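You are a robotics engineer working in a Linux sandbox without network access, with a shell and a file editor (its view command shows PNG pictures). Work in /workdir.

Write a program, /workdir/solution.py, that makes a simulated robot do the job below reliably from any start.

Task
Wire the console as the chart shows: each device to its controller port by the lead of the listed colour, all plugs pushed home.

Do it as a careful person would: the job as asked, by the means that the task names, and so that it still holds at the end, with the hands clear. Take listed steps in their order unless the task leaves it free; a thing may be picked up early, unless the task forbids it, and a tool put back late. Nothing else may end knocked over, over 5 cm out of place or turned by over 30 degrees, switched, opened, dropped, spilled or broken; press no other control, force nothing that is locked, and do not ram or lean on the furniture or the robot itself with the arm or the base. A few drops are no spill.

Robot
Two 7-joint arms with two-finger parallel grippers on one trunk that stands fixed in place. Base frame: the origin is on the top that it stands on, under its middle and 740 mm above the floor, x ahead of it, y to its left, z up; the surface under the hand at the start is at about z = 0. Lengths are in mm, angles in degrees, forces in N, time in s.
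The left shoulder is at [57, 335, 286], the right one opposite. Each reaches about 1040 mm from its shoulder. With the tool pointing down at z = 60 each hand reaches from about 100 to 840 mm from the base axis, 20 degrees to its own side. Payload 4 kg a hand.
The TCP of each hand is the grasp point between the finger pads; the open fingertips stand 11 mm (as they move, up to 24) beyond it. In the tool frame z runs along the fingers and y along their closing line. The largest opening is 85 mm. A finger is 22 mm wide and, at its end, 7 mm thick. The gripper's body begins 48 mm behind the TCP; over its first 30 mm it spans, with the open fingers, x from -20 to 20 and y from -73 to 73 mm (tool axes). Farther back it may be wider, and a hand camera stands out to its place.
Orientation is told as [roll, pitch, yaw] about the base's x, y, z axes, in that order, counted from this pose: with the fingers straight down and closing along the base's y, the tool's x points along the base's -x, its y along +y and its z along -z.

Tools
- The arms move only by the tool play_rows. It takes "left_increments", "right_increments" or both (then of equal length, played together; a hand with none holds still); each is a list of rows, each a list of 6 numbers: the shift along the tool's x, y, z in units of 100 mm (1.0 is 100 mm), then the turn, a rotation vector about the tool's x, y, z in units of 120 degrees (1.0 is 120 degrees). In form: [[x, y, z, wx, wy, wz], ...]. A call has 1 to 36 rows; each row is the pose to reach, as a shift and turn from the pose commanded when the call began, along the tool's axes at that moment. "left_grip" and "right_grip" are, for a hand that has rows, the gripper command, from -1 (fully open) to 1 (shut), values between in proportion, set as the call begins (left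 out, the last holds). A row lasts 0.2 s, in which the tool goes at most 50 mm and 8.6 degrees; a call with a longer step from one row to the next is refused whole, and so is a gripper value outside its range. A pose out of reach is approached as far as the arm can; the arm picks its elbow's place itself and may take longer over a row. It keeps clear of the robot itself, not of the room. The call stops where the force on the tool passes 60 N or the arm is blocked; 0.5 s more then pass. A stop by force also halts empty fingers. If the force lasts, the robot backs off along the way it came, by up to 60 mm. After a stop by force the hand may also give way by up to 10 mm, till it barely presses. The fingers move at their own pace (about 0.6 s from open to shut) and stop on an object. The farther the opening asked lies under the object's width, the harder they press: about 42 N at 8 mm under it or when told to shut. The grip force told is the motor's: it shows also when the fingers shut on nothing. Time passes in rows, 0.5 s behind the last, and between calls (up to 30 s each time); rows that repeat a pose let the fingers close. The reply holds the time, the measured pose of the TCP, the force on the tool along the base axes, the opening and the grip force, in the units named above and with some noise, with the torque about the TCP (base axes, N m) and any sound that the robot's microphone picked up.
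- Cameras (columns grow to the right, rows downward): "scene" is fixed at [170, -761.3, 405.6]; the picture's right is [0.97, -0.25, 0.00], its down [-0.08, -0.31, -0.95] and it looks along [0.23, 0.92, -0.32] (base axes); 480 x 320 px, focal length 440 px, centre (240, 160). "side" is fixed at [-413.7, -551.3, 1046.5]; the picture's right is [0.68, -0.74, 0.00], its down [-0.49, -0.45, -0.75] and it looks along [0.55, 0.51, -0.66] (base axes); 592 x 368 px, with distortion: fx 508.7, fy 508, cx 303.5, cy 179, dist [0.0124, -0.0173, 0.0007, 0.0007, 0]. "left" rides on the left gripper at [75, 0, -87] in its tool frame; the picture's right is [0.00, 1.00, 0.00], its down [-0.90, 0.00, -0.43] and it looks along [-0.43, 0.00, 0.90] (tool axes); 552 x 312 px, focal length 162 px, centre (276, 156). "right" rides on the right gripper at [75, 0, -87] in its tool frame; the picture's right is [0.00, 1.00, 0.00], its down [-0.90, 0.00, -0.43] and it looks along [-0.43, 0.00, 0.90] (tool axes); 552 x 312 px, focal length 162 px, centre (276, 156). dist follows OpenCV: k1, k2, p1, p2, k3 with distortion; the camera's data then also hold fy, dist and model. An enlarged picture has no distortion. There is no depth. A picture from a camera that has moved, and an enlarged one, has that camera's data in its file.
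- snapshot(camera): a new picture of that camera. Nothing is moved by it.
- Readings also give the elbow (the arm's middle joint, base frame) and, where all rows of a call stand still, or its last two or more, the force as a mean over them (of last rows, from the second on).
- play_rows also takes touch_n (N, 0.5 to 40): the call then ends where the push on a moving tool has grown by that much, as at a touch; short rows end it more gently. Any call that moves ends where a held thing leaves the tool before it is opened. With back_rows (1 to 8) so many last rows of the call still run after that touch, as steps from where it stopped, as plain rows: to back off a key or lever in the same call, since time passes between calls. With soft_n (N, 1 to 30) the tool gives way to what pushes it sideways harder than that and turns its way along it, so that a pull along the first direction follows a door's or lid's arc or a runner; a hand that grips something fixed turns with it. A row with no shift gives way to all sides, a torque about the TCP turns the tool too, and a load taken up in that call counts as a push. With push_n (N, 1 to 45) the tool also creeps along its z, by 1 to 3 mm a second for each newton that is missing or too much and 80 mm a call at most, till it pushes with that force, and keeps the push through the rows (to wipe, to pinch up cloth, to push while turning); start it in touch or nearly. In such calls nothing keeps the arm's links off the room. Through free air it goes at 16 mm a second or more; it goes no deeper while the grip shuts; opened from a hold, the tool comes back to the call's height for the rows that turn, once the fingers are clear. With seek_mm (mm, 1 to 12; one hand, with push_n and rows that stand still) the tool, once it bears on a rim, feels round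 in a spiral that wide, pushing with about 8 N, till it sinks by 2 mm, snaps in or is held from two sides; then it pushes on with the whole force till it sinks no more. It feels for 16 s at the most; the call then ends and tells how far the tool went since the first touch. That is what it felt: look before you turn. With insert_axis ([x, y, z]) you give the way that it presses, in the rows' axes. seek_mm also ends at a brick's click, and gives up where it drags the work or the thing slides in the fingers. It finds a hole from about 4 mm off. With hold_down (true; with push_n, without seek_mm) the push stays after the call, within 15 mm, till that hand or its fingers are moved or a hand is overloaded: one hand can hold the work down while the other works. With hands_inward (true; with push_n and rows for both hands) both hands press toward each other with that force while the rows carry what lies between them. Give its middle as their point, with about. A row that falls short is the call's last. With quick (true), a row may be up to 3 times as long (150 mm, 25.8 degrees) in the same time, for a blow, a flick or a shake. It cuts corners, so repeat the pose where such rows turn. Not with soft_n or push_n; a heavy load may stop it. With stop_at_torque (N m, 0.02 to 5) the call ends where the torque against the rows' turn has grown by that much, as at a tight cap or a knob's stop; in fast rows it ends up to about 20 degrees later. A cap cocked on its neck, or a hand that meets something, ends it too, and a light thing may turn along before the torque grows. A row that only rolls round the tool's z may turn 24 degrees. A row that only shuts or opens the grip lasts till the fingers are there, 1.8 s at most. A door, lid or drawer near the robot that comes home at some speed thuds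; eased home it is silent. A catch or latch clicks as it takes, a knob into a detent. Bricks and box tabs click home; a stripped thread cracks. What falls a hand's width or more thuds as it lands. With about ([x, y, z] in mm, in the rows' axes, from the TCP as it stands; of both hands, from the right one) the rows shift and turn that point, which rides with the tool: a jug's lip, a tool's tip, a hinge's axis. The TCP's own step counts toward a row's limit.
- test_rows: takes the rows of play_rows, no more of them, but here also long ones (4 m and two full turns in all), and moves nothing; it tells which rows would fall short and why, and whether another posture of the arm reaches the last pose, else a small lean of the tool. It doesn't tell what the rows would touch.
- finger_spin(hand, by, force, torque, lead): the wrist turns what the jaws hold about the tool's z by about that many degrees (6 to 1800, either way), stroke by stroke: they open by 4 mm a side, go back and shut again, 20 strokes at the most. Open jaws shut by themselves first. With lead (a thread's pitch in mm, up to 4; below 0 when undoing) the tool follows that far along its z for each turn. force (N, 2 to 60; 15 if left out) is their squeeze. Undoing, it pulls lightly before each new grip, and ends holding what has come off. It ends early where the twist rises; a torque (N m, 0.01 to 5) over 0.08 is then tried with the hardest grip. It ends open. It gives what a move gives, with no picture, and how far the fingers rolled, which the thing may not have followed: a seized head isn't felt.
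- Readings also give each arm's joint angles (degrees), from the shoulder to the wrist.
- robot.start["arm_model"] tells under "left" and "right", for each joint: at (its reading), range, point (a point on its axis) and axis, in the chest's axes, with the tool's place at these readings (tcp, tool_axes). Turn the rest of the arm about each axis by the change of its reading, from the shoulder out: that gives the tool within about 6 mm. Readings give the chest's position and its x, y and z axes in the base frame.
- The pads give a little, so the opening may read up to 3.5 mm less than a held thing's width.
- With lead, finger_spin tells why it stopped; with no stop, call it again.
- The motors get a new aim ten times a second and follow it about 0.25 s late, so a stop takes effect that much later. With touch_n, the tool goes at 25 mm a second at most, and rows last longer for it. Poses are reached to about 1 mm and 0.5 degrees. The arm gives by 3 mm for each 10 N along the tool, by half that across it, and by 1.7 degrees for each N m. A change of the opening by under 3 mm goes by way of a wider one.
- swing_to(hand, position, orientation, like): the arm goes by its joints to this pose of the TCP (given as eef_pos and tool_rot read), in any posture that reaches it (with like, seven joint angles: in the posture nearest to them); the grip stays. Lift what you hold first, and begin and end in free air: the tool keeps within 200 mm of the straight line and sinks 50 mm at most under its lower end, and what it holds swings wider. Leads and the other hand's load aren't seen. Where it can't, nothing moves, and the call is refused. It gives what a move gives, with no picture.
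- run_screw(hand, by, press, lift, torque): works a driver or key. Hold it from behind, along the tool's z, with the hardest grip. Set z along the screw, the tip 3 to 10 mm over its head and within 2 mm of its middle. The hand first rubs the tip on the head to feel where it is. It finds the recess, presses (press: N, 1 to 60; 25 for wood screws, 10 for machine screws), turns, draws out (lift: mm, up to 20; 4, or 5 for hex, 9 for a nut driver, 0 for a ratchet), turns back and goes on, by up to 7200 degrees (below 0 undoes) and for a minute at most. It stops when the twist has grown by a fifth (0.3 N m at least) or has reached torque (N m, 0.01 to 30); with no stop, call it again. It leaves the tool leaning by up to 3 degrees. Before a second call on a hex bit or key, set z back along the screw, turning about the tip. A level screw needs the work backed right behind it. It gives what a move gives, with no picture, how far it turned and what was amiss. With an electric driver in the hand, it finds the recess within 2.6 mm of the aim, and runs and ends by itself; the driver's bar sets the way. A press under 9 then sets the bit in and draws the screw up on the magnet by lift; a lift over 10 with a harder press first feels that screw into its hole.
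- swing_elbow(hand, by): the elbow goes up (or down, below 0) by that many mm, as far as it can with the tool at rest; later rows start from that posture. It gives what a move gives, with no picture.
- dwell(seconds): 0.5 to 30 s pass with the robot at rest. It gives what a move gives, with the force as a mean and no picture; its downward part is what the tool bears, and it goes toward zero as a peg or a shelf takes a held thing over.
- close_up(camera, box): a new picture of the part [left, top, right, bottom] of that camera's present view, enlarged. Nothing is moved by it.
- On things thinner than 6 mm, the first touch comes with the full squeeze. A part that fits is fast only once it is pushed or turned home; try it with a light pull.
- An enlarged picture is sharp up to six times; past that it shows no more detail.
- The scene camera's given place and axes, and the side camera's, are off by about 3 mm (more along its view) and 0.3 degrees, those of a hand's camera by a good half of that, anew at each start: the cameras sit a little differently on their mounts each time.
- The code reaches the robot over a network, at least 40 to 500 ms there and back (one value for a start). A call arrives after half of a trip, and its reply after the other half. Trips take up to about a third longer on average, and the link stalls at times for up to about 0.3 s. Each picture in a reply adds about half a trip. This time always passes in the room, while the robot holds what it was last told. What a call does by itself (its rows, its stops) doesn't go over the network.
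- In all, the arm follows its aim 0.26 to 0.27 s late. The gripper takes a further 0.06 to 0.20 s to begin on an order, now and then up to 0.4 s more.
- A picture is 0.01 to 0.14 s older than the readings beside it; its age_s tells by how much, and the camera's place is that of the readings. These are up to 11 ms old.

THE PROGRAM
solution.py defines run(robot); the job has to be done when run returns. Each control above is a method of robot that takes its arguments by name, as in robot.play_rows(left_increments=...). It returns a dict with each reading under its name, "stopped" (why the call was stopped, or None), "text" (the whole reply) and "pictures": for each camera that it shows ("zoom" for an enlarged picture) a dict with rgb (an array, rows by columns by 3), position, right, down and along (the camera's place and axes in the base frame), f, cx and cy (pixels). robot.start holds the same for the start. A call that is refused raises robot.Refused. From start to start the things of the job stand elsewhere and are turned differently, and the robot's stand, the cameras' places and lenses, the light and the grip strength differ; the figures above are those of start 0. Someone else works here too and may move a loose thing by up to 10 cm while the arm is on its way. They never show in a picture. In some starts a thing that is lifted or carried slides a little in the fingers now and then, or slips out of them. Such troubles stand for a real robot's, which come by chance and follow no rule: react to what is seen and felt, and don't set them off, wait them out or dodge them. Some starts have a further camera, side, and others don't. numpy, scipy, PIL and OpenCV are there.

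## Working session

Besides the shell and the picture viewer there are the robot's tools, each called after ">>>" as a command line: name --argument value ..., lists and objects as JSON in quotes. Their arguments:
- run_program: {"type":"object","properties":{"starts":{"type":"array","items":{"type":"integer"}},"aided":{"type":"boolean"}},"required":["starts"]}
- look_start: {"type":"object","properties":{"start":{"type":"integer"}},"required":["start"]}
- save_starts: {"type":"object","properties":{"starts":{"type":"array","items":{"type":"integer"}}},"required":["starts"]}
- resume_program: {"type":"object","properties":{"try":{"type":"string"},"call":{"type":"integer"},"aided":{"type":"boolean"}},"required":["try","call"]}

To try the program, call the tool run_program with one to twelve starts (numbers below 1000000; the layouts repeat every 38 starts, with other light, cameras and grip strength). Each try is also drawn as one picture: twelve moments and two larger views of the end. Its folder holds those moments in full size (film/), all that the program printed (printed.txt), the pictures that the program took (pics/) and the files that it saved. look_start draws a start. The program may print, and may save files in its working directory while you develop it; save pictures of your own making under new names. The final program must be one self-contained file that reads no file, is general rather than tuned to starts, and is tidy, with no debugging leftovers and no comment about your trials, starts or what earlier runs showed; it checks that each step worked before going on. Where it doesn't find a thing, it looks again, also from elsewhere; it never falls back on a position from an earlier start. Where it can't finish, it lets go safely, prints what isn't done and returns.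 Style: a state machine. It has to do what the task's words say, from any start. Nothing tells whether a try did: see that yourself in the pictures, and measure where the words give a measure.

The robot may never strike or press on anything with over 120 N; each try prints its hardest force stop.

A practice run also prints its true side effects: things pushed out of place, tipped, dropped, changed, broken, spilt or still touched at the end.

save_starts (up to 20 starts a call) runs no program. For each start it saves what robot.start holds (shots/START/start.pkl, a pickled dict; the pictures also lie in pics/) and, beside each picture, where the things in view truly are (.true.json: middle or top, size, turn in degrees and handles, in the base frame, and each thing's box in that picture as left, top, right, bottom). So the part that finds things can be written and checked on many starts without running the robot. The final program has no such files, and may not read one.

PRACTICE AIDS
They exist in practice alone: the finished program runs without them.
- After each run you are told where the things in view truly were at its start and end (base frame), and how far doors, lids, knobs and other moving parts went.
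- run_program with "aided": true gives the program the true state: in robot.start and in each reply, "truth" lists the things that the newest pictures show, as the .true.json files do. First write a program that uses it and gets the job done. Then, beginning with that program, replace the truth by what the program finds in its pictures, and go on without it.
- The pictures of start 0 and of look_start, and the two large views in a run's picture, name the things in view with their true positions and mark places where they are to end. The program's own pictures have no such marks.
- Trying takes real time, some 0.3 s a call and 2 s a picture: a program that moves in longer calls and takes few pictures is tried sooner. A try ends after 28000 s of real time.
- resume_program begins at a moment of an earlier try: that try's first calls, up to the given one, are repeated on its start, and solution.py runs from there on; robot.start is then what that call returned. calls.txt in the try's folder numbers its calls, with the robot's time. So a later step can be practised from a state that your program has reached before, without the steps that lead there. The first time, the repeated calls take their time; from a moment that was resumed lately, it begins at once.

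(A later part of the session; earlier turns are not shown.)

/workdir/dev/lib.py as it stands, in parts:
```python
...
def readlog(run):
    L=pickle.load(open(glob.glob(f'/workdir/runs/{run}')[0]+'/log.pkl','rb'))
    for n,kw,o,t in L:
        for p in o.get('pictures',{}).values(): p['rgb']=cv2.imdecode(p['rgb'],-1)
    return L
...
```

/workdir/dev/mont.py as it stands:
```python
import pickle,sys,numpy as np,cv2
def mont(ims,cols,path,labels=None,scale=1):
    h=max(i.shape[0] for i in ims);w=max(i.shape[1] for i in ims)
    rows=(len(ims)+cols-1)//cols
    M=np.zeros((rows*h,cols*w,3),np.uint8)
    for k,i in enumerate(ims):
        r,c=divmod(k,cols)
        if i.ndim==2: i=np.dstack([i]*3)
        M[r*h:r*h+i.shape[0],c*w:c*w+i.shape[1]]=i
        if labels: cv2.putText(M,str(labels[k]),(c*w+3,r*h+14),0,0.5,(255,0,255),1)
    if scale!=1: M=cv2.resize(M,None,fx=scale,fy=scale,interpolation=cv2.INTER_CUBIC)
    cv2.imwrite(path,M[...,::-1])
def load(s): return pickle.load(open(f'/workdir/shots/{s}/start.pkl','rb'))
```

```bash
cd /workdir/dev; grep -n "" ../runs/018_start16/printed.txt | sed -n '/skipped/,$p' | cut -c1-420 | sed -n 30,110p; cat wrap.py; ls ../runs/018_start16 ../runs/018_start16/film
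```

```text
190:   [141] close_up
191:   [142] close_up
192:   console 0.71 1 0.1
193:   [143] t=298.8 (5) swing l [340.7, 269.2, 283.3] F [1.1, -0.3, 0.2] w 21.4 q [-107, -32, -73, 111, 144, -88, -38]
194:   [144] close_up
195:   [145] snapshot
196:   found [(-220.0, -77.0, 6.0, 9), (-225.0, -43.0, 6.0, 9)]
197:   [146] t=305.3 (3) swing l [282.2, 255.7, 66.3] F [-0.7, -0.1, 0.6] w 21.4 q [-49, 55, -11, 133, 133, -48, -1]
198:Taking red at [-225.  -43.] slant 30 cost 184 True 
199:   [147] close_up
200:   near 1.0 [-1.2  0.5] 1.0
201:   [148] t=309.1 (2) play_ l [278.8, 190.2, 40.7] F [0.0, 1.5, -0.2] w 25.7 q [-47, 64, -21, 139, 115, -33, 13]
202:   [149] t=311.1 (1) play_ l [280.3, 192.3, 23.0] F [0.7, 0.0, 0.6] w 25.7 q [-47, 68, -20, 138, 114, -32, 15]
203:   [150] t=312.4 (1) play_ l [280.4, 192.4, 22.9] F [0.3, 0.9, -0.2] w 12.8 q [-47, 68, -20, 138, 114, -32, 15]
204:   [151] t=313.9 (2) play_ l [299.9, 204.0, 98.4] F [-0.9, 0.9, -0.9] w 12.8 q [-44, 50, -18, 137, 124, -45, -3]
205:   landing BUZZER [ 140. -200.] -86
206:   [152] t=320.2 (6) swing l [282.5, 219.2, 310.4] F [0.4, 0.0, -0.1] w 12.8 q [-34, 2, -14, 120, 144, -84, 20]
207:   [153] t=323.0 (3) swing l [264.3, 234.3, 523.2] F [1.2, 0.3, 0.1] w 12.8 q [-13, -28, -4, 92, 156, -96, 44]
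208:   [154] t=326.3 (4) swing l [168.7, 52.3, 523.1] F [0.5, -0.6, 0.7] w 12.8 q [31, -11, -8, 82, 153, -99, 54]
209:   [155] t=329.1 (4) swing l [74.1, -129.9, 522.9] F [-0.1, 0.3, -0.8] w 12.8 q [69, 12, -2, 60, 153, -96, 64]
210:   [156] t=331.9 (4) swing l [73.9, -129.4, 367.9] F [0.5, -0.6, 0.1] w 12.8 q [68, 11, -4, 90, 152, -70, 76]
211:   [157] t=335.1 (4) swing l [305.8, -170.0, 172.1] F [-0.4, 1.3, -0.4] w 12.8 q [52, 30, 0, 103, 138, -34, 81]
212:   side 180 cost 113
213:   [158] close_up
214:   rings 3
215:   [159] close_up
216:   [160] t=336.8 (1) play_ l [305.7, -170.7, 147.5] F [0.1, 0.7, -0.3] w 12.8 q [50, 32, -2, 104, 136, -30, 84]
217:   [161] close_up
218:   gauge 0.36 [ 2.5 -0.8  2.9] 1
219:   [162] t=338.9 (2) play_ l [306.6, -170.5, 130.8] F [0.8, 0.3, -0.8] w 12.8 q [49, 34, -4, 105, 133, -28, 88]
220:   [163] t=340.8 (3) play_ l [306.6, -170.7, 101.4] F [0.0, 1.3, -0.5] w 12.8 q [46, 38, -8, 106, 130, -23, 92]
221:   [164] close_up
222:   over {}
223:   ring {}
224:   [165] t=342.0 (2) play_ l [307.4, -164.7, 102.2] F [-0.1, 0.7, -0.8] w 12.8 q [45, 37, -8, 107, 130, -23, 93]
225:   [166] t=343.9 (3) play_ l [307.7, -163.6, 93.3] F [-0.3, 0.0, 1.2] w 12.8 q [44, 38, -10, 107, 129, -22, 95] stopped in row 5 (left hand): the force on the tool changed by as much as was asked; the commanded pose now lies on the row's line, as far along as th
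226:   [167] t=344.8 (2) play_ l [307.3, -164.3, 94.2] F [0.0, -0.7, 0.9] w 12.8 q [45, 38, -9, 107, 129, -22, 95]
227:   [168] t=352.4 (13) play_ l [306.8, -171.3, 94.1] F [-0.3, -0.3, -0.5] w 12.8 q [46, 39, -9, 106, 130, -22, 94]
228:   swept False
229:   [169] t=353.7 (2) play_ l [306.7, -171.2, 101.9] F [-0.1, -0.5, -0.6] w 12.8 q [46, 38, -8, 106, 130, -23, 92]
230:   [170] close_up
231:   over {}
232:   ring {}
233:   [171] t=355.1 (1) play_ l [306.5, -171.4, 99.1] F [-0.2, 0.5, -0.9] w 12.8 q [46, 38, -8, 106, 130, -23, 92]
234:   [172] t=357.2 (3) play_ l [306.1, -171.8, 88.0] F [-1.1, -0.4, -1.1] w 12.8 q [45, 39, -9, 106, 128, -21, 94] stopped in row 7 (left hand): the force on the tool changed by as much as was asked; the commanded pose now lies on the row's line, as far along as th
235:   feel 6.7
236:   [173] t=359.5 (4) play_ l [305.8, -172.9, 76.0] F [-4.6, 5.8, 25.7] w 12.8 q [42, 42, -14, 108, 126, -17, 100] heard: snap
237:   [174] close_up
238:   [175] t=362.1 (4) play_ l [305.7, -173.0, 75.9] F [-0.5, -2.8, 1.3] w 12.8 q [44, 41, -12, 107, 127, -18, 97]
239:   depth 18.4 tips 4.3 spring -0.3 True  
240:The red plug is home in BUZZER.
241:   [176] t=363.7 (3) play_ l [306.7, -171.1, 74.4] F [0.4, 0.1, 0.7] w 22.6 q [44, 41, -11, 107, 127, -18, 97]
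242:   [177] t=365.2 (3) play_ l [309.6, -147.8, 112.4] F [0.1, 0.5, 0.2] w 22.6 q [44, 35, -8, 109, 130, -24, 94]
243:   [178] t=366.7 (1) play_ l [309.6, -149.2, 187.2] F [-0.3, -1.3, 0.5] w 22.6 q [49, 27, 0, 104, 139, -35, 82]
244:   [179] t=373.8 (4) swing l [156.2, -155.5, 210.5] F [0.6, 0.3, 1.1] w 22.6 q [66, 18, -28, 124, 82, 26, -21]
245:   [180] t=379.8 (3) swing l [2.2, -161.7, 232.9] F [0.7, 0.9, 0.3] w 22.6 q [77, 37, -44, 80, 33, 78, -124]
246:   [181] close_up
247:   [182] snapshot
248:   found [(160.0, -188.0, 6.0, -92)]
249:   detour 0.6
250:   [183] t=387.4 (3) swing l [34.7, -173.4, 243.0] F [-0.5, -0.1, 0.4] w 22.6 q [73, 32, -28, 80, 10, 70, -82]
251:   [184] t=390.5 (1) swing l [59.6, -168.3, 274.2] F [0.3, 0.7, 0.7] w 22.6 q [70, 23, -22, 87, 3, 62, -39]
252:   [185] t=394.4 (2) swing l [100.4, -168.4, 221.5] F [-0.7, 0.3, 1.4] w 22.6 q [53, 41, -16, 82, -31, 75, 21]
253:   [186] t=397.4 (1) swing l [120.0, -179.9, 148.7] F [-0.2, 0.0, 0.8] w 22.6 q [52, 50, -20, 76, -23, 73, 64]
254:   [187] t=401.2 (2) swing l [139.7, -198.2, 90.9] F [-0.3, -0.3, 0.5] w 22.6 q [50, 65, -34, 61, -4, 81, 121]
255:Taking red at [ 160. -188.] slant 50 cost 259 True 
256:   [188] close_up
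257:   near 1.0 [-0.4 -0. ] 0.0
258:   [189] t=405.2 (2) play_ l [87.5, -186.9, 44.9] F [0.2, 0.4, -0.3] w 26.1 q [52, 66, -34, 70, -4, 70, 120]
259:   [190] t=407.3 (1) play_ l [88.7, -187.3, 26.7] F [1.1, 0.1, 0.5] w 26.1 q [53, 68, -34, 70, -3, 68, 121]
260:   [191] t=408.6 (1) play_ l [88.7, -187.4, 26.6] F [0.5, 0.6, 0.2] w 12.8 q [53, 68, -34, 70, -3, 68, 121]
261:   [192] t=409.9 (2) play_ l [88.4, -187.1, 101.6] F [0.2, 0.6, -0.3] w 12.8 q [52, 61, -35, 69, -6, 75, 118]
262:   detour 0.6
263:   [193] t=415.3 (8) swing l [117.2, -172.8, 161.1] F [0.5, -0.8, -0.2] w 12.8 q [44, 56, -32, 74, -20, 77, 74]
264:   [194] t=419.3 (8) swing l [171.0, -186.2, 246.4] F [-0.5, -0.4, -0.1] w 12.8 q [44, 44, -19, 75, -34, 79, 18]
265:   [195] t=423.6 (8) swing l [284.6, -163.7, 258.7] F [-0.4, 0.0, -0.4] w 12.8 q [55, 38, 11, 68, -35, 86, -46]
266:   [196] t=425.9 (4) swing l [302.1, -147.7, 350.6] F [0.1, -0.9, 1.0] w 12.8 q [45, 33, 13, 73, -53, 93, -67]
267:   skipped [ 231. -367.  250.]
268:   detour 0.6
269:   [197] t=428.9 (4) swing l [322.1, -123.4, 365.2] F [-0.2, -0.8, -0.3] w 12.8 q [49, 26, 17, 74, -45, 88, -62]
270:   [198] t=431.8 (4) swing l [256.0, -323.7, 230.2] F [-0.8, -0.6, 0.1] w 12.8 q [63, 42, 14, 80, -69, 58, -75]


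# ======== DEV RECORDER
import pickle as _pk, time as _tm, traceback as _tb
class _Rec:
    def __init__(s, robot):
        s.r = robot; s.start = robot.start; s.Refused = robot.Refused; s.log = [('start', {}, s._slim(robot.start), 0)]; s.n = 0; s.film = []
        s.cam = 'side' if 'side' in s.start['pictures'] else 'scene'; p = s.start['pictures'][s.cam]
        l = (grid((130, 520), (-250, 330), (0, 260)) - p['position']) @ np.column_stack([p[k] for k in ('right', 'down', 'along')]); px = [p['cx'], p['cy']] + p['f'] * l[:, :2] / l[:, 2:]
        sz = p['rgb'].shape[1::-1]; s.box = np.clip([px.min(0), px.max(0)], 0, sz).ravel().tolist()
    def _slim(s, o):
        o = dict(o); o['pictures'] = {k: {**v, 'rgb': cv2.imencode('.png', v['rgb'])[1]} for k, v in o.get('pictures', {}).items()}; return o
    def __getattr__(s, name):
        def f(**kw):
            t = _tm.time(); s.n += 1
            try: o = getattr(s.r, name)(**kw)
            except s.r.Refused as e:
                print(f'   [{s.n}] {name} REFUSED', e); s.log.append((name, kw, {'refused': str(e)}, 0)); raise
            s.log.append((name, kw, s._slim(o), _tm.time() - t))
            if 'left_eef_pos' in o:
                h = 'right' if kw.get('hand') == 'right' or 'right_increments' in kw else 'left'
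                ex = [l[:150] for l in o['text'].split('\n') if not l.startswith(('time_s', 'left_', 'right_', 'chest', 'left joints', 'right joints'))]
                print(f'   [{s.n}] t={o["time_s"]} ({_tm.time()-t:.0f}) {name[:5]} {h[0]}', o[h + '_eef_pos'], 'F', o[h + '_force'], 'w', o[h + '_grip_width'], 'q', np.round(o[h + '_joint angles']).astype(int).tolist(), *ex)
                if name == 'swing_to' and h == 'left' and o['left_grip_width'] < 15:
                    z = s.r.close_up(camera=s.cam, box=s.box); s.film.append((s.n, cv2.imencode('.jpg', z['pictures']['zoom']['rgb'])[1])); s.log[-1][2]['film_truth'] = z.get('truth')
            else: print(f'   [{s.n}] {name}')
            return o
        return f
_run = run
def run(robot):
    r = _Rec(robot); t = _tm.time()
    try: _run(r)
    except Exception: print(_tb.format_exc())
    _pk.dump(r.log, open('log.pkl', 'wb'))
    _pk.dump(r.film, open('film.pkl', 'wb'))
    print(' ' * 4000 + 'real %.0f s' % (_tm.time() - t))
../runs/018_start16:
calls.txt
film
film.pkl
film.png
log.pkl
pics
printed.txt
solution.py

../runs/018_start16/film:
00_0s.png
01_65s.png
02_100s.png
03_145s.png
04_214s.png
05_305s.png
06_424s.png
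07_590s.png
08_819s.png
09_958s.png
10_1125s.png
11_1304s.png
```

View /workdir/runs/018_start16/film.png

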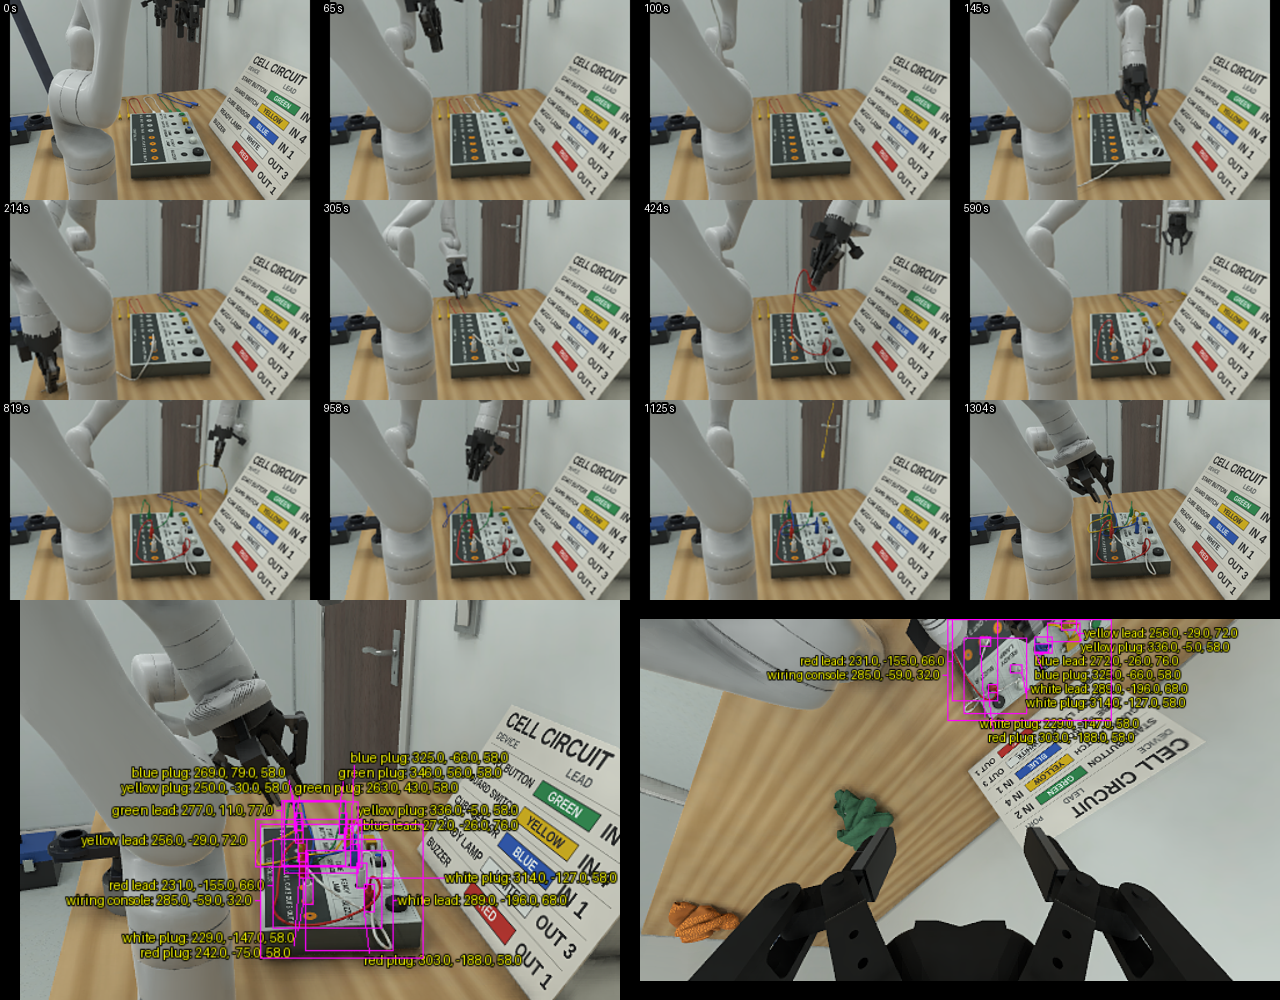

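```bash
cd /workdir/dev; grep -nE -B7 -A2 "Setback in 'lay_down'" ../runs/018_start16/printed.txt | cut -c1-260; grep -E "^\s+\[[0-9]+\].*(60 N|blocked)" ../runs/018_start16/printed.txt | cut -c1-40
```

```text
318-   [232] t=503.0 (20) swing l [194.0, 190.5, 344.9] F [-0.2, 0.1, -0.6] w 12.6 q [28, 2, -44, 106, 16, 98, 77]
319-   [233] t=508.4 (9) swing l [174.4, 206.9, 586.6] F [-0.8, -0.3, -0.2] w 12.6 q [33, -24, -5, 73, -3, 112, 1]
320-   [234] t=510.1 (2) swing l [216.3, 200.0, 586.5] F [1.0, 0.2, -0.3] w 12.6 q [25, -21, -4, 72, -6, 109, 8]
321-   [235] t=514.9 (7) swing l [246.4, 217.6, 431.1] F [-0.1, -0.4, 0.3] w 12.6 q [4, -20, 1, 102, -19, 92, 75]
322-   [236] t=518.3 (5) swing l [416.2, 251.4, 255.4] F [0.9, -0.6, 0.0] w 12.6 q [-4, 27, -18, 87, 0, 87, 109]
323-   [237] t=520.6 (4) swing l [523.6, 273.0, 154.5] F [-6.5, 2.0, 2.4] w 12.6 q [-10, 49, -29, 71, 13, 86, 132] the left forearm leant on something, up to 87 N hardest press of base, trunk or arm so far: 53 N stops so far: 1, the hardest at 60 N stopped (le
324-   [238] t=522.9 (4) swing l [415.5, 251.6, 255.9] F [-0.2, 0.3, 0.1] w 12.6 q [-5, 27, -19, 87, 1, 87, 109] the left forearm leant on something, up to 41 N hardest press of base, trunk or arm so far: 53 N stops so far: 1, the hardest at 60 N
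325:Setback in 'lay_down': a cord holds the hand back.
326-   [239] t=529.9 (9) swing l [375.7, 284.2, 586.0] F [0.2, 0.3, -0.2] w 12.6 q [-6, -4, -1, 61, -15, 108, 39] hardest press of base, trunk or arm so far: 53 N stops so far: 1, the hardest at 60 N
327-   [240] t=532.4 (4) swing l [215.7, 199.8, 585.7] F [0.6, 0.1, 0.0] w 12.6 q [12, -21, -8, 72, -11, 110, 14] hardest press of base, trunk or arm so far: 53 N stops so far: 1, the hardest at 60 N
328-   [241] t=536.9 (8) swing l [246.5, 217.6, 431.0] F [-1.6, -0.5, -1.0] w 12.6 q [5, -20, 1, 102, -19, 92, 75] hardest press of base, trunk or arm so far: 53 N stops so far: 1, the hardest at 60 N
329-   [242] t=540.2 (5) swing l [416.0, 251.6, 255.3] F [-0.2, -0.2, 0.0] w 12.6 q [-1, 26, -10, 88, -4, 87, 113] hardest press of base, trunk or arm so far: 53 N stops so far: 1, the hardest at 60 N
330-   [243] t=542.7 (5) swing l [534.4, 273.6, 148.9] F [-3.3, 0.8, 0.6] w 12.6 q [-7, 47, -20, 71, 6, 83, 138] the left forearm leant on something, up to 70 N hardest press of base, trunk or arm so far: 57 N stops so far: 2, the hardest at 60 N stopped (left
331:Setback in 'lay_down': a swing ended early: stopped (left hand): the arm was blocked (forearm on something outside); the commanded pose is now the measured one.
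332-   [244] t=552.1 (15) swing l [485.6, 291.2, 586.6] F [-0.2, 0.2, 0.3] w 12.6 q [-2, 9, -4, 47, -6, 105, 16] the left forearm leant on something, up to 37 N hardest press of base, trunk or arm so far: 57 N stops so far: 2, the hardest at 60 N
333-   [245] t=555.2 (5) swing l [424.6, 91.9, 586.2] F [-0.1, -0.4, -0.1] w 12.6 q [11, 13, -23, 43, -4, 107, 25] hardest press of base, trunk or arm so far: 57 N stops so far: 2, the hardest at 60 N
334-   [246] t=559.3 (8) swing l [459.4, 97.6, 431.5] F [-0.4, -0.1, -0.1] w 12.6 q [1, 19, -25, 66, -11, 92, 75] hardest press of base, trunk or arm so far: 57 N stops so far: 2, the hardest at 60 N
335-   [247] t=562.6 (7) swing l [625.8, 289.5, 199.4] F [-1.1, -1.0, -0.1] w 12.6 q [-12, 47, -16, 59, -6, 82, 118] the left wrist leant on something, up to 59 N hardest press of base, trunk or arm so far: 57 N stops so far: 3, the hardest at 60 N stopped (le
336:Setback in 'lay_down': a swing ended early: stopped (left hand): the arm was blocked (hand on something outside); the commanded pose is now the measured one.
337-   [248] t=566.3 (4) swing l [621.5, 288.4, 206.3] F [3.1, -0.1, -2.5] w 12.6 q [-12, 47, -16, 58, -7, 84, 117] the left wrist leant on something, up to 39 N hardest press of base, trunk or arm so far: 57 N stops so far: 4, the hardest at 60 N stopped (lef
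338:Setback in 'lay_down': a swing ended early: stopped (left hand): the arm was blocked (hand on something outside); the commanded pose is now the measured one.
339-   [249] t=573.0 (9) swing l [591.6, 339.9, 560.5] F [0.2, -0.3, -0.9] w 12.6 q [-46, 23, -21, 66, -57, 88, 86] the left wrist leant on something, up to 54 N hardest press of base, trunk or arm so far: 57 N stops so far: 4, the hardest at 60 N
340-   [250] t=576.0 (4) swing l [461.0, 105.3, 560.0] F [0.5, -1.2, -0.5] w 12.6 q [-31, 24, -41, 68, -50, 95, 89] hardest press of base, trunk or arm so far: 57 N stops so far: 4, the hardest at 60 N
341-   [251] t=580.0 (7) swing l [459.6, 97.2, 431.6] F [-0.6, 0.0, -0.5] w 12.6 q [1, 19, -25, 66, -12, 92, 75] hardest press of base, trunk or arm so far: 57 N stops so far: 4, the hardest at 60 N
342-   [252] t=583.2 (6) swing l [617.8, 289.7, 200.0] F [1.8, 0.0, -1.4] w 12.6 q [-12, 48, -16, 59, -6, 84, 116] the left wrist leant on something, up to 86 N hardest press of base, trunk or arm so far: 62 N stops so far: 5, the hardest at 60 N stopped (left
343:Setback in 'lay_down': a swing ended early: stopped (left hand): the arm was blocked (hand on something outside); the commanded pose is now the measured one.
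344-   [253] t=586.7 (6) play_ l [625.7, 290.9, 148.5] F [0.6, -0.1, 0.0] w 12.6 q [-13, 50, -16, 64, -6, 75, 118] the left wrist leant on something, up to 39 N hardest press of base, trunk or arm so far: 62 N stops so far: 6, the hardest at 60 N stopped in ro
345-   [254] t=587.8 (2) play_ l [625.3, 291.2, 148.4] F [0.2, -0.1, -0.3] w 26.2 q [-13, 50, -16, 64, -6, 75, 118] the left wrist leant on something, up to 5 N heard: thud hardest press of base, trunk or arm so far: 62 N stops so far: 6, the hardest at 60 N
--
486-Taking yellow at [-363.  297.] slant 90 cost 392 False CORD
487-   [359] t=806.4 (2) play_ l [595.6, 242.7, 43.1] F [0.1, -0.8, 0.1] w 17.4 q [17, 48, 13, 85, -13, 48, -9] hardest press of base, trunk or arm so far: 62 N stops so far: 6, the hardest at 60 N
488-   [360] close_up
489-   [361] t=808.7 (2) play_ l [595.3, 242.3, 24.1] F [0.1, -1.0, 1.3] w 17.4 q [16, 50, 12, 86, -13, 45, -9] hardest press of base, trunk or arm so far: 62 N stops so far: 6, the hardest at 60 N
490-   [362] t=810.6 (3) play_ l [594.3, 241.9, 24.1] F [0.6, 1.0, 1.9] w 2.3 q [16, 50, 12, 86, -13, 45, -9] hardest press of base, trunk or arm so far: 62 N stops so far: 6, the hardest at 60 N
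491-   [363] t=811.9 (3) play_ l [594.6, 242.3, 99.4] F [-0.3, -0.3, -0.4] w 2.3 q [17, 43, 14, 83, -11, 55, -10] hardest press of base, trunk or arm so far: 62 N stops so far: 6, the hardest at 60 N
492-   [364] t=819.2 (14) swing l [599.9, 232.5, 185.8] F [-0.9, -0.4, -0.7] w 2.3 q [16, 44, 9, 65, -4, 80, 25] hardest press of base, trunk or arm so far: 62 N stops so far: 7, the hardest at 60 N stopped (left hand): the force on the tool passed its limit a
493:Setback in 'lay_down': a swing ended early: stopped (left hand): the force on the tool passed its limit at 60 N (the readings are from after the stop); the commanded pose is now the measured one.
494-   [365] t=829.3 (20) swing l [579.7, 215.6, 592.0] F [-0.2, 0.6, -0.1] w 2.3 q [43, 21, 14, 45, 37, 96, 120] hardest press of base, trunk or arm so far: 62 N stops so far: 7, the hardest at 60 N
495-   [366] t=832.9 (7) swing l [292.5, 271.1, 591.5] F [-0.2, 0.3, 0.3] w 2.3 q [21, -25, -22, 86, 30, 94, 126] hardest press of base, trunk or arm so far: 62 N stops so far: 7, the hardest at 60 N
   [237] t=520.6 (4) swing l [523.6, 273
   [238] t=522.9 (4) swing l [415.5, 251
   [239] t=529.9 (9) swing l [375.7, 284
   [240] t=532.4 (4) swing l [215.7, 199
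   [241] t=536.9 (8) swing l [246.5, 217
   [242] t=540.2 (5) swing l [416.0, 251
   [243] t=542.7 (5) swing l [534.4, 273
   [244] t=552.1 (15) swing l [485.6, 29
   [245] t=555.2 (5) swing l [424.6, 91.
   [246] t=559.3 (8) swing l [459.4, 97.
   [247] t=562.6 (7) swing l [625.8, 289
   [248] t=566.3 (4) swing l [621.5, 288
   [249] t=573.0 (9) swing l [591.6, 339
   [250] t=576.0 (4) swing l [461.0, 105
   [251] t=580.0 (7) swing l [459.6, 97.
   [252] t=583.2 (6) swing l [617.8, 289
   [253] t=586.7 (6) play_ l [625.7, 290
   [254] t=587.8 (2) play_ l [625.3, 291
   [255] t=588.7 (1) play_ l [625.5, 292
   [256] t=590.4 (1) play_ l [625.6, 291
   [257] t=601.1 (8) swing l [152.5, -60
   [260] t=606.1 (3) swing l [319.1, 147
   [263] t=609.7 (2) swing l [199.0, -66
   [266] t=613.5 (2) swing l [319.7, 148
   [269] t=618.9 (3) swing l [352.7, 203
   [270] t=625.0 (4) swing l [383.8, 260
   [272] t=628.9 (2) play_ l [376.7, 197
   [273] t=631.0 (1) play_ l [377.8, 197
   [274] t=632.3 (1) play_ l [377.7, 197
   [275] t=633.6 (2) play_ l [377.5, 197
   [276] t=639.3 (7) swing l [365.5, 218
   [277] t=642.6 (5) swing l [353.3, 239
   [278] t=645.5 (4) swing l [218.2, 332
   [282] t=650.8 (6) swing l [258.8, 286
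   [287] t=653.2 (3) swing l [221.8, 304
   [293] t=656.8 (6) swing l [241.0, 337
   [296] t=658.8 (3) swing l [285.5, 305
   [297] t=667.2 (17) swing l [190.2, 28
   [298] t=669.8 (5) swing l [253.2, 295
   [299] t=673.0 (7) swing l [239.6, 274
   [300] t=676.5 (5) swing l [208.2, 160
   [301] t=678.9 (4) swing l [250.2, 30.
   [304] t=680.6 (2) play_ l [250.1, 30.
   [306] t=682.6 (3) play_ l [250.6, 29.
   [307] t=684.5 (5) play_ l [251.0, 29.
   [309] t=686.0 (2) play_ l [251.0, 28.
   [310] t=687.7 (3) play_ l [250.8, 29.
   [311] t=690.1 (6) play_ l [251.1, 29.
   [312] t=692.4 (6) play_ l [250.9, 28.
   [314] t=695.0 (5) play_ l [251.1, 29.
   [315] t=696.2 (2) play_ l [250.2, 29.
   [316] t=697.6 (1) play_ l [234.2, 9.5
   [317] t=698.9 (1) play_ l [234.1, 9.3
   [318] t=706.6 (5) swing l [324.9, 291
   [321] t=712.6 (4) swing l [226.2, 219
   [323] t=716.6 (3) play_ l [224.5, 283
   [324] t=718.7 (4) play_ l [224.7, 281
   [325] t=720.0 (3) play_ l [224.7, 282
   [326] t=721.3 (3) play_ l [224.1, 282
   [327] t=729.0 (14) swing l [256.8, 53
   [328] t=731.5 (3) swing l [233.7, 20.
   [329] t=733.4 (4) swing l [232.2, -12
   [330] t=736.4 (5) swing l [243.4, -11
   [331] t=743.4 (13) swing l [295.5, -2
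   [334] t=751.5 (16) swing l [347.9, 75
   [337] t=753.2 (1) play_ l [347.9, 74.
   [339] t=755.3 (3) play_ l [349.4, 75.
   [340] t=757.2 (5) play_ l [348.2, 75.
   [342] t=758.6 (3) play_ l [349.7, 75.
   [343] t=760.3 (3) play_ l [349.7, 76.
   [344] t=762.6 (5) play_ l [349.6, 74.
   [345] t=769.8 (15) play_ l [350.0, 73
   [346] t=772.1 (5) play_ l [349.7, 73.
   [348] t=774.6 (5) play_ l [349.5, 73.
   [349] t=775.7 (1) play_ l [348.8, 74.
   [350] t=777.0 (1) play_ l [355.1, 101
   [351] t=778.3 (1) play_ l [354.8, 99.
   [352] t=788.3 (6) swing l [317.1, -48
   [355] t=797.2 (4) swing l [556.3, 289
   [358] t=803.5 (3) swing l [566.6, 237
   [359] t=806.4 (2) play_ l [595.6, 242
   [361] t=808.7 (2) play_ l [595.3, 242
   [362] t=810.6 (3) play_ l [594.3, 241
   [363] t=811.9 (3) play_ l [594.6, 242
   [364] t=819.2 (14) swing l [599.9, 23
   [365] t=829.3 (20) swing l [579.7, 21
   [366] t=832.9 (7) swing l [292.5, 271
   [367] t=837.3 (9) swing l [318.7, 274
   [368] t=841.1 (6) swing l [558.6, 193
   [369] t=842.7 (2) play_ l [586.1, 182
   [370] t=844.6 (4) play_ l [585.2, 182
   [371] t=845.9 (2) play_ l [585.1, 182
   [372] t=847.1 (2) play_ l [584.9, 183
   [373] t=852.7 (5) swing l [340.3, 269
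   [376] t=860.6 (4) swing l [474.7, 291
   [377] t=863.5 (2) play_ l [488.9, 266
   [379] t=865.8 (2) play_ l [489.6, 266
   [380] t=867.1 (2) play_ l [490.3, 266
   [381] t=868.4 (3) play_ l [489.6, 267
   [382] t=875.2 (10) swing l [477.6, 26
   [383] t=877.9 (5) swing l [464.7, 257
   [384] t=880.2 (4) swing l [507.4, 349
   [385] t=883.6 (6) swing l [529.2, 353
   [386] t=886.5 (6) swing l [432.0, 273
   [387] t=889.8 (5) swing l [334.9, 193
   [388] t=891.4 (3) play_ l [313.2, 175
   [389] t=893.3 (4) play_ l [312.9, 174
   [390] t=894.4 (2) play_ l [312.8, 174
   [391] t=895.7 (2) play_ l [312.9, 174
   [392] t=899.6 (2) swing l [340.5, 146
   [395] t=904.0 (3) swing l [353.7, 191
   [397] t=907.8 (3) play_ l [298.6, 162
   [398] t=909.9 (2) play_ l [298.9, 163
   [399] t=911.0 (2) play_ l [298.7, 163
   [400] t=912.3 (2) play_ l [299.6, 163
   [401] t=918.2 (9) swing l [276.0, 163
   [402] t=920.7 (5) swing l [251.5, 163
   [403] t=922.9 (5) swing l [199.4, 323
   [404] t=928.1 (11) swing l [220.7, 29
   [405] t=934.2 (11) swing l [285.0, 77
   [408] t=935.9 (2) play_ l [284.7, 77.
   [410] t=939.8 (6) swing l [278.6, 84.
   [411] t=941.3 (3) play_ l [278.6, 84.
   [412] t=943.2 (6) play_ l [278.1, 84.
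   [414] t=944.6 (3) play_ l [279.0, 82.
   [415] t=946.5 (6) play_ l [278.9, 83.
   [416] t=948.8 (6) play_ l [278.4, 82.
   [417] t=951.1 (6) play_ l [278.4, 82.
   [419] t=953.6 (5) play_ l [278.2, 82.
   [420] t=955.2 (3) play_ l [278.2, 82.
   [421] t=956.7 (2) play_ l [292.4, 88.
   [422] t=958.0 (1) play_ l [292.0, 88.
   [423] t=964.5 (6) swing l [307.8, 314
   [426] t=970.7 (4) swing l [219.2, 218
   [428] t=974.7 (3) play_ l [217.8, 281
   [429] t=976.8 (2) play_ l [217.4, 280
   [430] t=978.1 (2) play_ l [217.5, 281
   [431] t=979.4 (3) play_ l [217.8, 281
   [432] t=983.2 (9) swing l [258.1, 201
   [433] t=985.3 (5) swing l [298.7, 121
   [434] t=988.3 (6) swing l [283.3, -67
   [435] t=990.9 (5) swing l [281.4, -76
   [436] t=993.2 (4) swing l [322.3, -46
   [439] t=994.9 (2) play_ l [322.3, -46
   [441] t=996.9 (3) play_ l [322.1, -48
   [442] t=998.8 (4) play_ l [322.8, -48
   [444] t=1000.2 (2) play_ l [322.4, -5
   [445] t=1002.3 (5) play_ l [323.4, -4
   [446] t=1004.6 (5) play_ l [323.4, -5
   [448] t=1007.3 (5) play_ l [323.3, -5
   [449] t=1008.9 (2) play_ l [323.6, -4
   [450] t=1010.2 (2) play_ l [321.1, -2
   [451] t=1011.5 (1) play_ l [321.0, -2
   [452] t=1016.1 (3) swing l [213.9, -4
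   [455] t=1020.4 (2) swing l [566.9, 16
   [458] t=1028.0 (5) swing l [595.9, 17
   [459] t=1030.8 (3) play_ l [610.4, 15
   [461] t=1033.5 (5) play_ l [610.4, 15
   [462] t=1034.8 (3) play_ l [610.9, 15
   [463] t=1035.9 (2) play_ l [610.2, 15
   [464] t=1037.6 (3) play_ l [610.7, 15
   [465] t=1040.2 (2) swing l [496.0, 10
   [466] t=1042.5 (2) swing l [381.8, 47
   [467] t=1044.7 (2) swing l [267.1, -6
   [468] t=1047.0 (2) swing l [152.8, -6
   [471] t=1052.0 (3) swing l [566.6, 16
   [474] t=1060.2 (6) swing l [600.1, 16
   [475] t=1063.0 (2) play_ l [609.2, 13
   [477] t=1065.4 (2) play_ l [611.2, 13
   [478] t=1067.0 (3) play_ l [611.3, 13
   [479] t=1068.4 (3) play_ l [611.1, 13
   [480] t=1077.0 (17) swing l [604.2, 1
   [481] t=1080.8 (6) swing l [586.3, 12
   [482] t=1084.0 (5) swing l [304.1, 22
   [483] t=1088.7 (9) swing l [328.9, 23
   [484] t=1092.9 (8) swing l [569.7, 32
   [485] t=1094.5 (3) play_ l [596.7, 33
   [486] t=1096.4 (3) play_ l [596.5, 33
   [487] t=1097.7 (2) play_ l [596.4, 33
   [488] t=1099.0 (2) play_ l [595.8, 33
   [489] t=1101.0 (1) swing l [576.5, 34
   [492] t=1109.8 (5) swing l [603.4, 30
   [494] t=1113.6 (3) play_ l [600.3, 35
   [495] t=1115.7 (2) play_ l [600.7, 35
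   [496] t=1117.0 (1) play_ l [600.7, 35
   [497] t=1118.3 (3) play_ l [600.6, 35
   [498] t=1124.9 (11) swing l [561.9, 3
   [499] t=1127.9 (6) swing l [288.1, 31
   [500] t=1133.2 (11) swing l [281.1, 2
   [501] t=1139.0 (11) swing l [275.1, 2
   [502] t=1142.2 (5) swing l [315.5, -1
   [505] t=1143.9 (2) play_ l [315.2, -1
   [507] t=1145.9 (3) play_ l [316.3, -1
   [508] t=1147.8 (5) play_ l [316.0, -1
   [510] t=1149.0 (3) play_ l [309.4, -1
   [511] t=1150.8 (5) play_ l [309.5, -1
   [512] t=1151.7 (2) play_ l [309.4, -1
   [513] t=1159.3 (28) play_ l [316.1, -
   [514] t=1160.6 (4) play_ l [315.8, -1
   [516] t=1161.8 (3) play_ l [322.8, -9
   [517] t=1163.6 (6) play_ l [322.8, -9
   [518] t=1164.5 (3) play_ l [322.5, -9
   [519] t=1176.3 (44) play_ l [315.8, -
   [520] t=1177.6 (4) play_ l [315.9, -1
   [522] t=1179.1 (3) play_ l [315.9, -1
   [523] t=1181.0 (5) play_ l [316.9, -1
   [524] t=1183.3 (8) play_ l [316.4, -1
   [526] t=1185.9 (9) play_ l [316.6, -1
   [527] t=1187.5 (6) play_ l [315.7, -1
   [528] t=1188.8 (4) play_ l [283.8, -2
   [529] t=1190.1 (1) play_ l [283.5, -2
   [530] t=1195.5 (4) swing l [253.6, 24
   [533] t=1203.0 (5) swing l [341.0, 14
   [535] t=1206.8 (2) play_ l [327.7, 19
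   [536] t=1208.9 (1) play_ l [328.0, 19
   [537] t=1210.2 (2) play_ l [327.9, 19
   [538] t=1211.5 (3) play_ l [327.9, 19
   [539] t=1215.4 (8) swing l [330.5, 11
   [540] t=1218.7 (6) swing l [333.7, 35
   [541] t=1223.5 (6) swing l [357.1, 33
   [542] t=1225.9 (5) swing l [300.9, -1
   [543] t=1228.6 (4) swing l [308.2, -1
   [544] t=1230.7 (4) swing l [289.0, -1
   [545] t=1232.4 (4) swing l [268.8, -3
   [548] t=1234.1 (2) play_ l [269.9, -3
   [550] t=1236.5 (3) play_ l [272.7, -3
   [551] t=1238.5 (4) play_ l [270.9, -3
   [553] t=1239.7 (3) play_ l [278.3, -3
   [554] t=1241.6 (5) play_ l [279.2, -3
   [555] t=1242.5 (2) play_ l [279.2, -3
   [556] t=1250.1 (24) play_ l [272.4, -
   [557] t=1251.5 (5) play_ l [272.0, -3
   [559] t=1252.6 (3) play_ l [265.1, -3
   [560] t=1254.6 (6) play_ l [264.8, -3
   [561] t=1255.5 (2) play_ l [266.0, -3
   [562] t=1267.1 (35) play_ l [271.9, -
   [563] t=1268.4 (3) play_ l [272.8, -3
   [565] t=1269.8 (2) play_ l [271.1, -3
   [566] t=1271.8 (4) play_ l [269.6, -3
   [567] t=1274.1 (8) play_ l [270.3, -3
   [569] t=1276.7 (8) play_ l [270.1, -3
   [570] t=1277.8 (3) play_ l [271.4, -3
   [571] t=1279.3 (5) play_ l [304.1, -3
   [572] t=1280.6 (3) play_ l [304.9, -3
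   [573] t=1284.0 (2) swing l [152.3, -6
   [576] t=1290.3 (3) swing l [329.6, 11
   [578] t=1295.4 (3) swing l [246.8, 45
   [579] t=1300.1 (3) swing l [164.4, -2
   [581] t=1304.0 (2) swing l [195.1, -1
```

```bash
cd /workdir/dev; cat lib.py | head -60; cat at.py
```

```text
import pickle,sys,glob,time,json
import numpy as np, cv2
from sol import *
from mont import mont, load
np.set_printoptions(precision=2,suppress=True,linewidth=200)
def readlog(run):
    L=pickle.load(open(glob.glob(f'/workdir/runs/{run}')[0]+'/log.pkl','rb'))
    for n,kw,o,t in L:
        for p in o.get('pictures',{}).values(): p['rgb']=cv2.imdecode(p['rgb'],-1)
    return L
def views(L,mount=np.zeros(6),white=np.full(3,200.)):
    out=[]
    for i,(n,kw,o,t) in enumerate(L):
        if n in('close_up','snapshot'):
            v=View(o['pictures']['zoom' if n=='close_up' else 'left'],mount,white); v.n=i; v.truth=o.get('truth',[]); v.reply=o; out.append(v)
    return out
def truth(L,word):
    for n,kw,o,t in L:
        for x in o.get('truth',[]):
            if word in x['name']: return x
def u8(a): return np.clip(a,0,255).astype(np.uint8)
GATHER=[f'009_start{s}' for s in (1,3,4,6,7,9,11,13,15,18)]
def prep(r):
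    L=readlog(r); V=views(L)
    c,s=find_console(V[0],[330,90]); c,_=fit_console(V[:1],c)
    c,m=fit_console(V[2:5],c,True)
    w=panel_colour(V[2],c)
    for v in V: v.remount(m); v.white=w
    return L,V,c,m
def cached():
    import os
    if not os.path.exists('/tmp/g.pkl'): pickle.dump([prep(r) for r in GATHER],open('/tmp/g.pkl','wb'))
    return pickle.load(open('/tmp/g.pkl','rb'))
def mkroom(c,ch):
    room=Room(); room.console=c; room.chart=ch; room.wall=Place(*ch.to_base([0,228,0])[:2],ch.yaw)
    room.posts+=[(np.array([57,335,0.]),np.array([57,335,286.]),50)]
    return room
def draw(im,v,p,col=(255,0,255)):
    a,b,c=v.project(p.at(np.array([TAIL,FACE,TIP])))
    cv2.line(im,tuple(np.int32(a*16)),tuple(np.int32(b*16)),col,1,16,4); cv2.circle(im,tuple(np.int32(c*16)),32,col,1,16,4)
def true_plugs(T,col):
    P=[np.array(t['centre']) for t in T if t['name']==col+' plug']
    K=[t for t in T if t['name']==col+' lead']
    out=[]
    for p in P:
        k=np.array(K[0]['corners']) if K else np.array([p+[1,0,0]]); k=k[np.argmin(np.linalg.norm(k-p,axis=1))]; a=p-k; a[2]=0; out.append(Plug(p,unit(a)))
    return out
def revive(j,L):
    """new-code objects from a replayed job"""
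    room=Room(); room.__dict__.update(j.room.__dict__)
    for k in('console','chart','wall'): p=getattr(j.room,k); setattr(room,k,Place(p.x,p.y,p.yaw))
    room.lying=[Plug(p.middle,p.axis) for p in j.room.lying]
    class R: start=L[0][2]
    h=Hand(R,'left',room); h.reply=j.hand.reply; t=Table(); t.shares=j.table.shares
    return room,h,Planner(room,t,h)
import sol as _sol
def unplain(x):
    if isinstance(x,tuple) and len(x)==3 and isinstance(x[0],str) and x[0]=='@':
        o=object.__new__(getattr(_sol,x[1])); o.__dict__.update({k:unplain(v) for k,v in x[2].items()}); return o
    if isinstance(x,dict): return type(x)({k:unplain(v) for k,v in x.items()})
# at.py RUNSTART:n,n ... : the program's picture at (or first after) my call number n; fN = film frame
import sys,pickle
from lib import *
I=[];N=[];cols=3;W=552;C={}
for a in sys.argv[1:]:
    if a.startswith('cols='): cols=int(a[5:]); continue
    if a.startswith('w='): W=int(a[2:]); continue
    r,ns=a.split(':'); r=r if 'start' in r else r.replace('_','_start')
    L=C.get(r) or C.setdefault(r,readlog(r))
    for n in ns.split(','):
        if n[0]=='f':
            F=pickle.load(open(f'/workdir/runs/{r}/film.pkl','rb')); lo,hi=map(int,n[1:].split('-'))
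            P=[(k,cv2.imdecode(j,-1)) for k,j in F if lo<=k<=hi]
        else:
            lo,hi=map(int,n.split('-')) if '-' in n else (int(n),10**6)
            P=[(k,list(L[k][2]['pictures'].values())[0]['rgb']) for k in range(lo,min(hi+1,len(L))) if L[k][2].get('pictures')]
            if '-' not in n: P=P[:1]
        for k,i in P: I.append(cv2.resize(i,(W,int(W*i.shape[0]/i.shape[1])),interpolation=cv2.INTER_AREA)); N.append(f'{r[9:]}:{k}')
mont(I,cols,'/workdir/view/a.png',N)
```

```bash
cd /workdir/dev; python3 - <<'E'
from lib import *
L=readlog('018_start16')
P=L[0][2]['pictures']; print(P.keys())
I=[cv2.resize(P[k]['rgb'],(828,int(828*P[k]['rgb'].shape[0]/P[k]['rgb'].shape[1]))) for k in P]; N=list(P)
for i,(n,kw,o,t) in enumerate(L[:20]):
    if o.get('pictures') and n in('snapshot','close_up') and len(I)<8: I.append(cv2.resize(list(o['pictures'].values())[0]['rgb'],(828,468))); N.append(str(i))
mont(I,2,'/workdir/view/a.png',N)
E
```

```text
dict_keys(['scene', 'right', 'left', 'side'])
```

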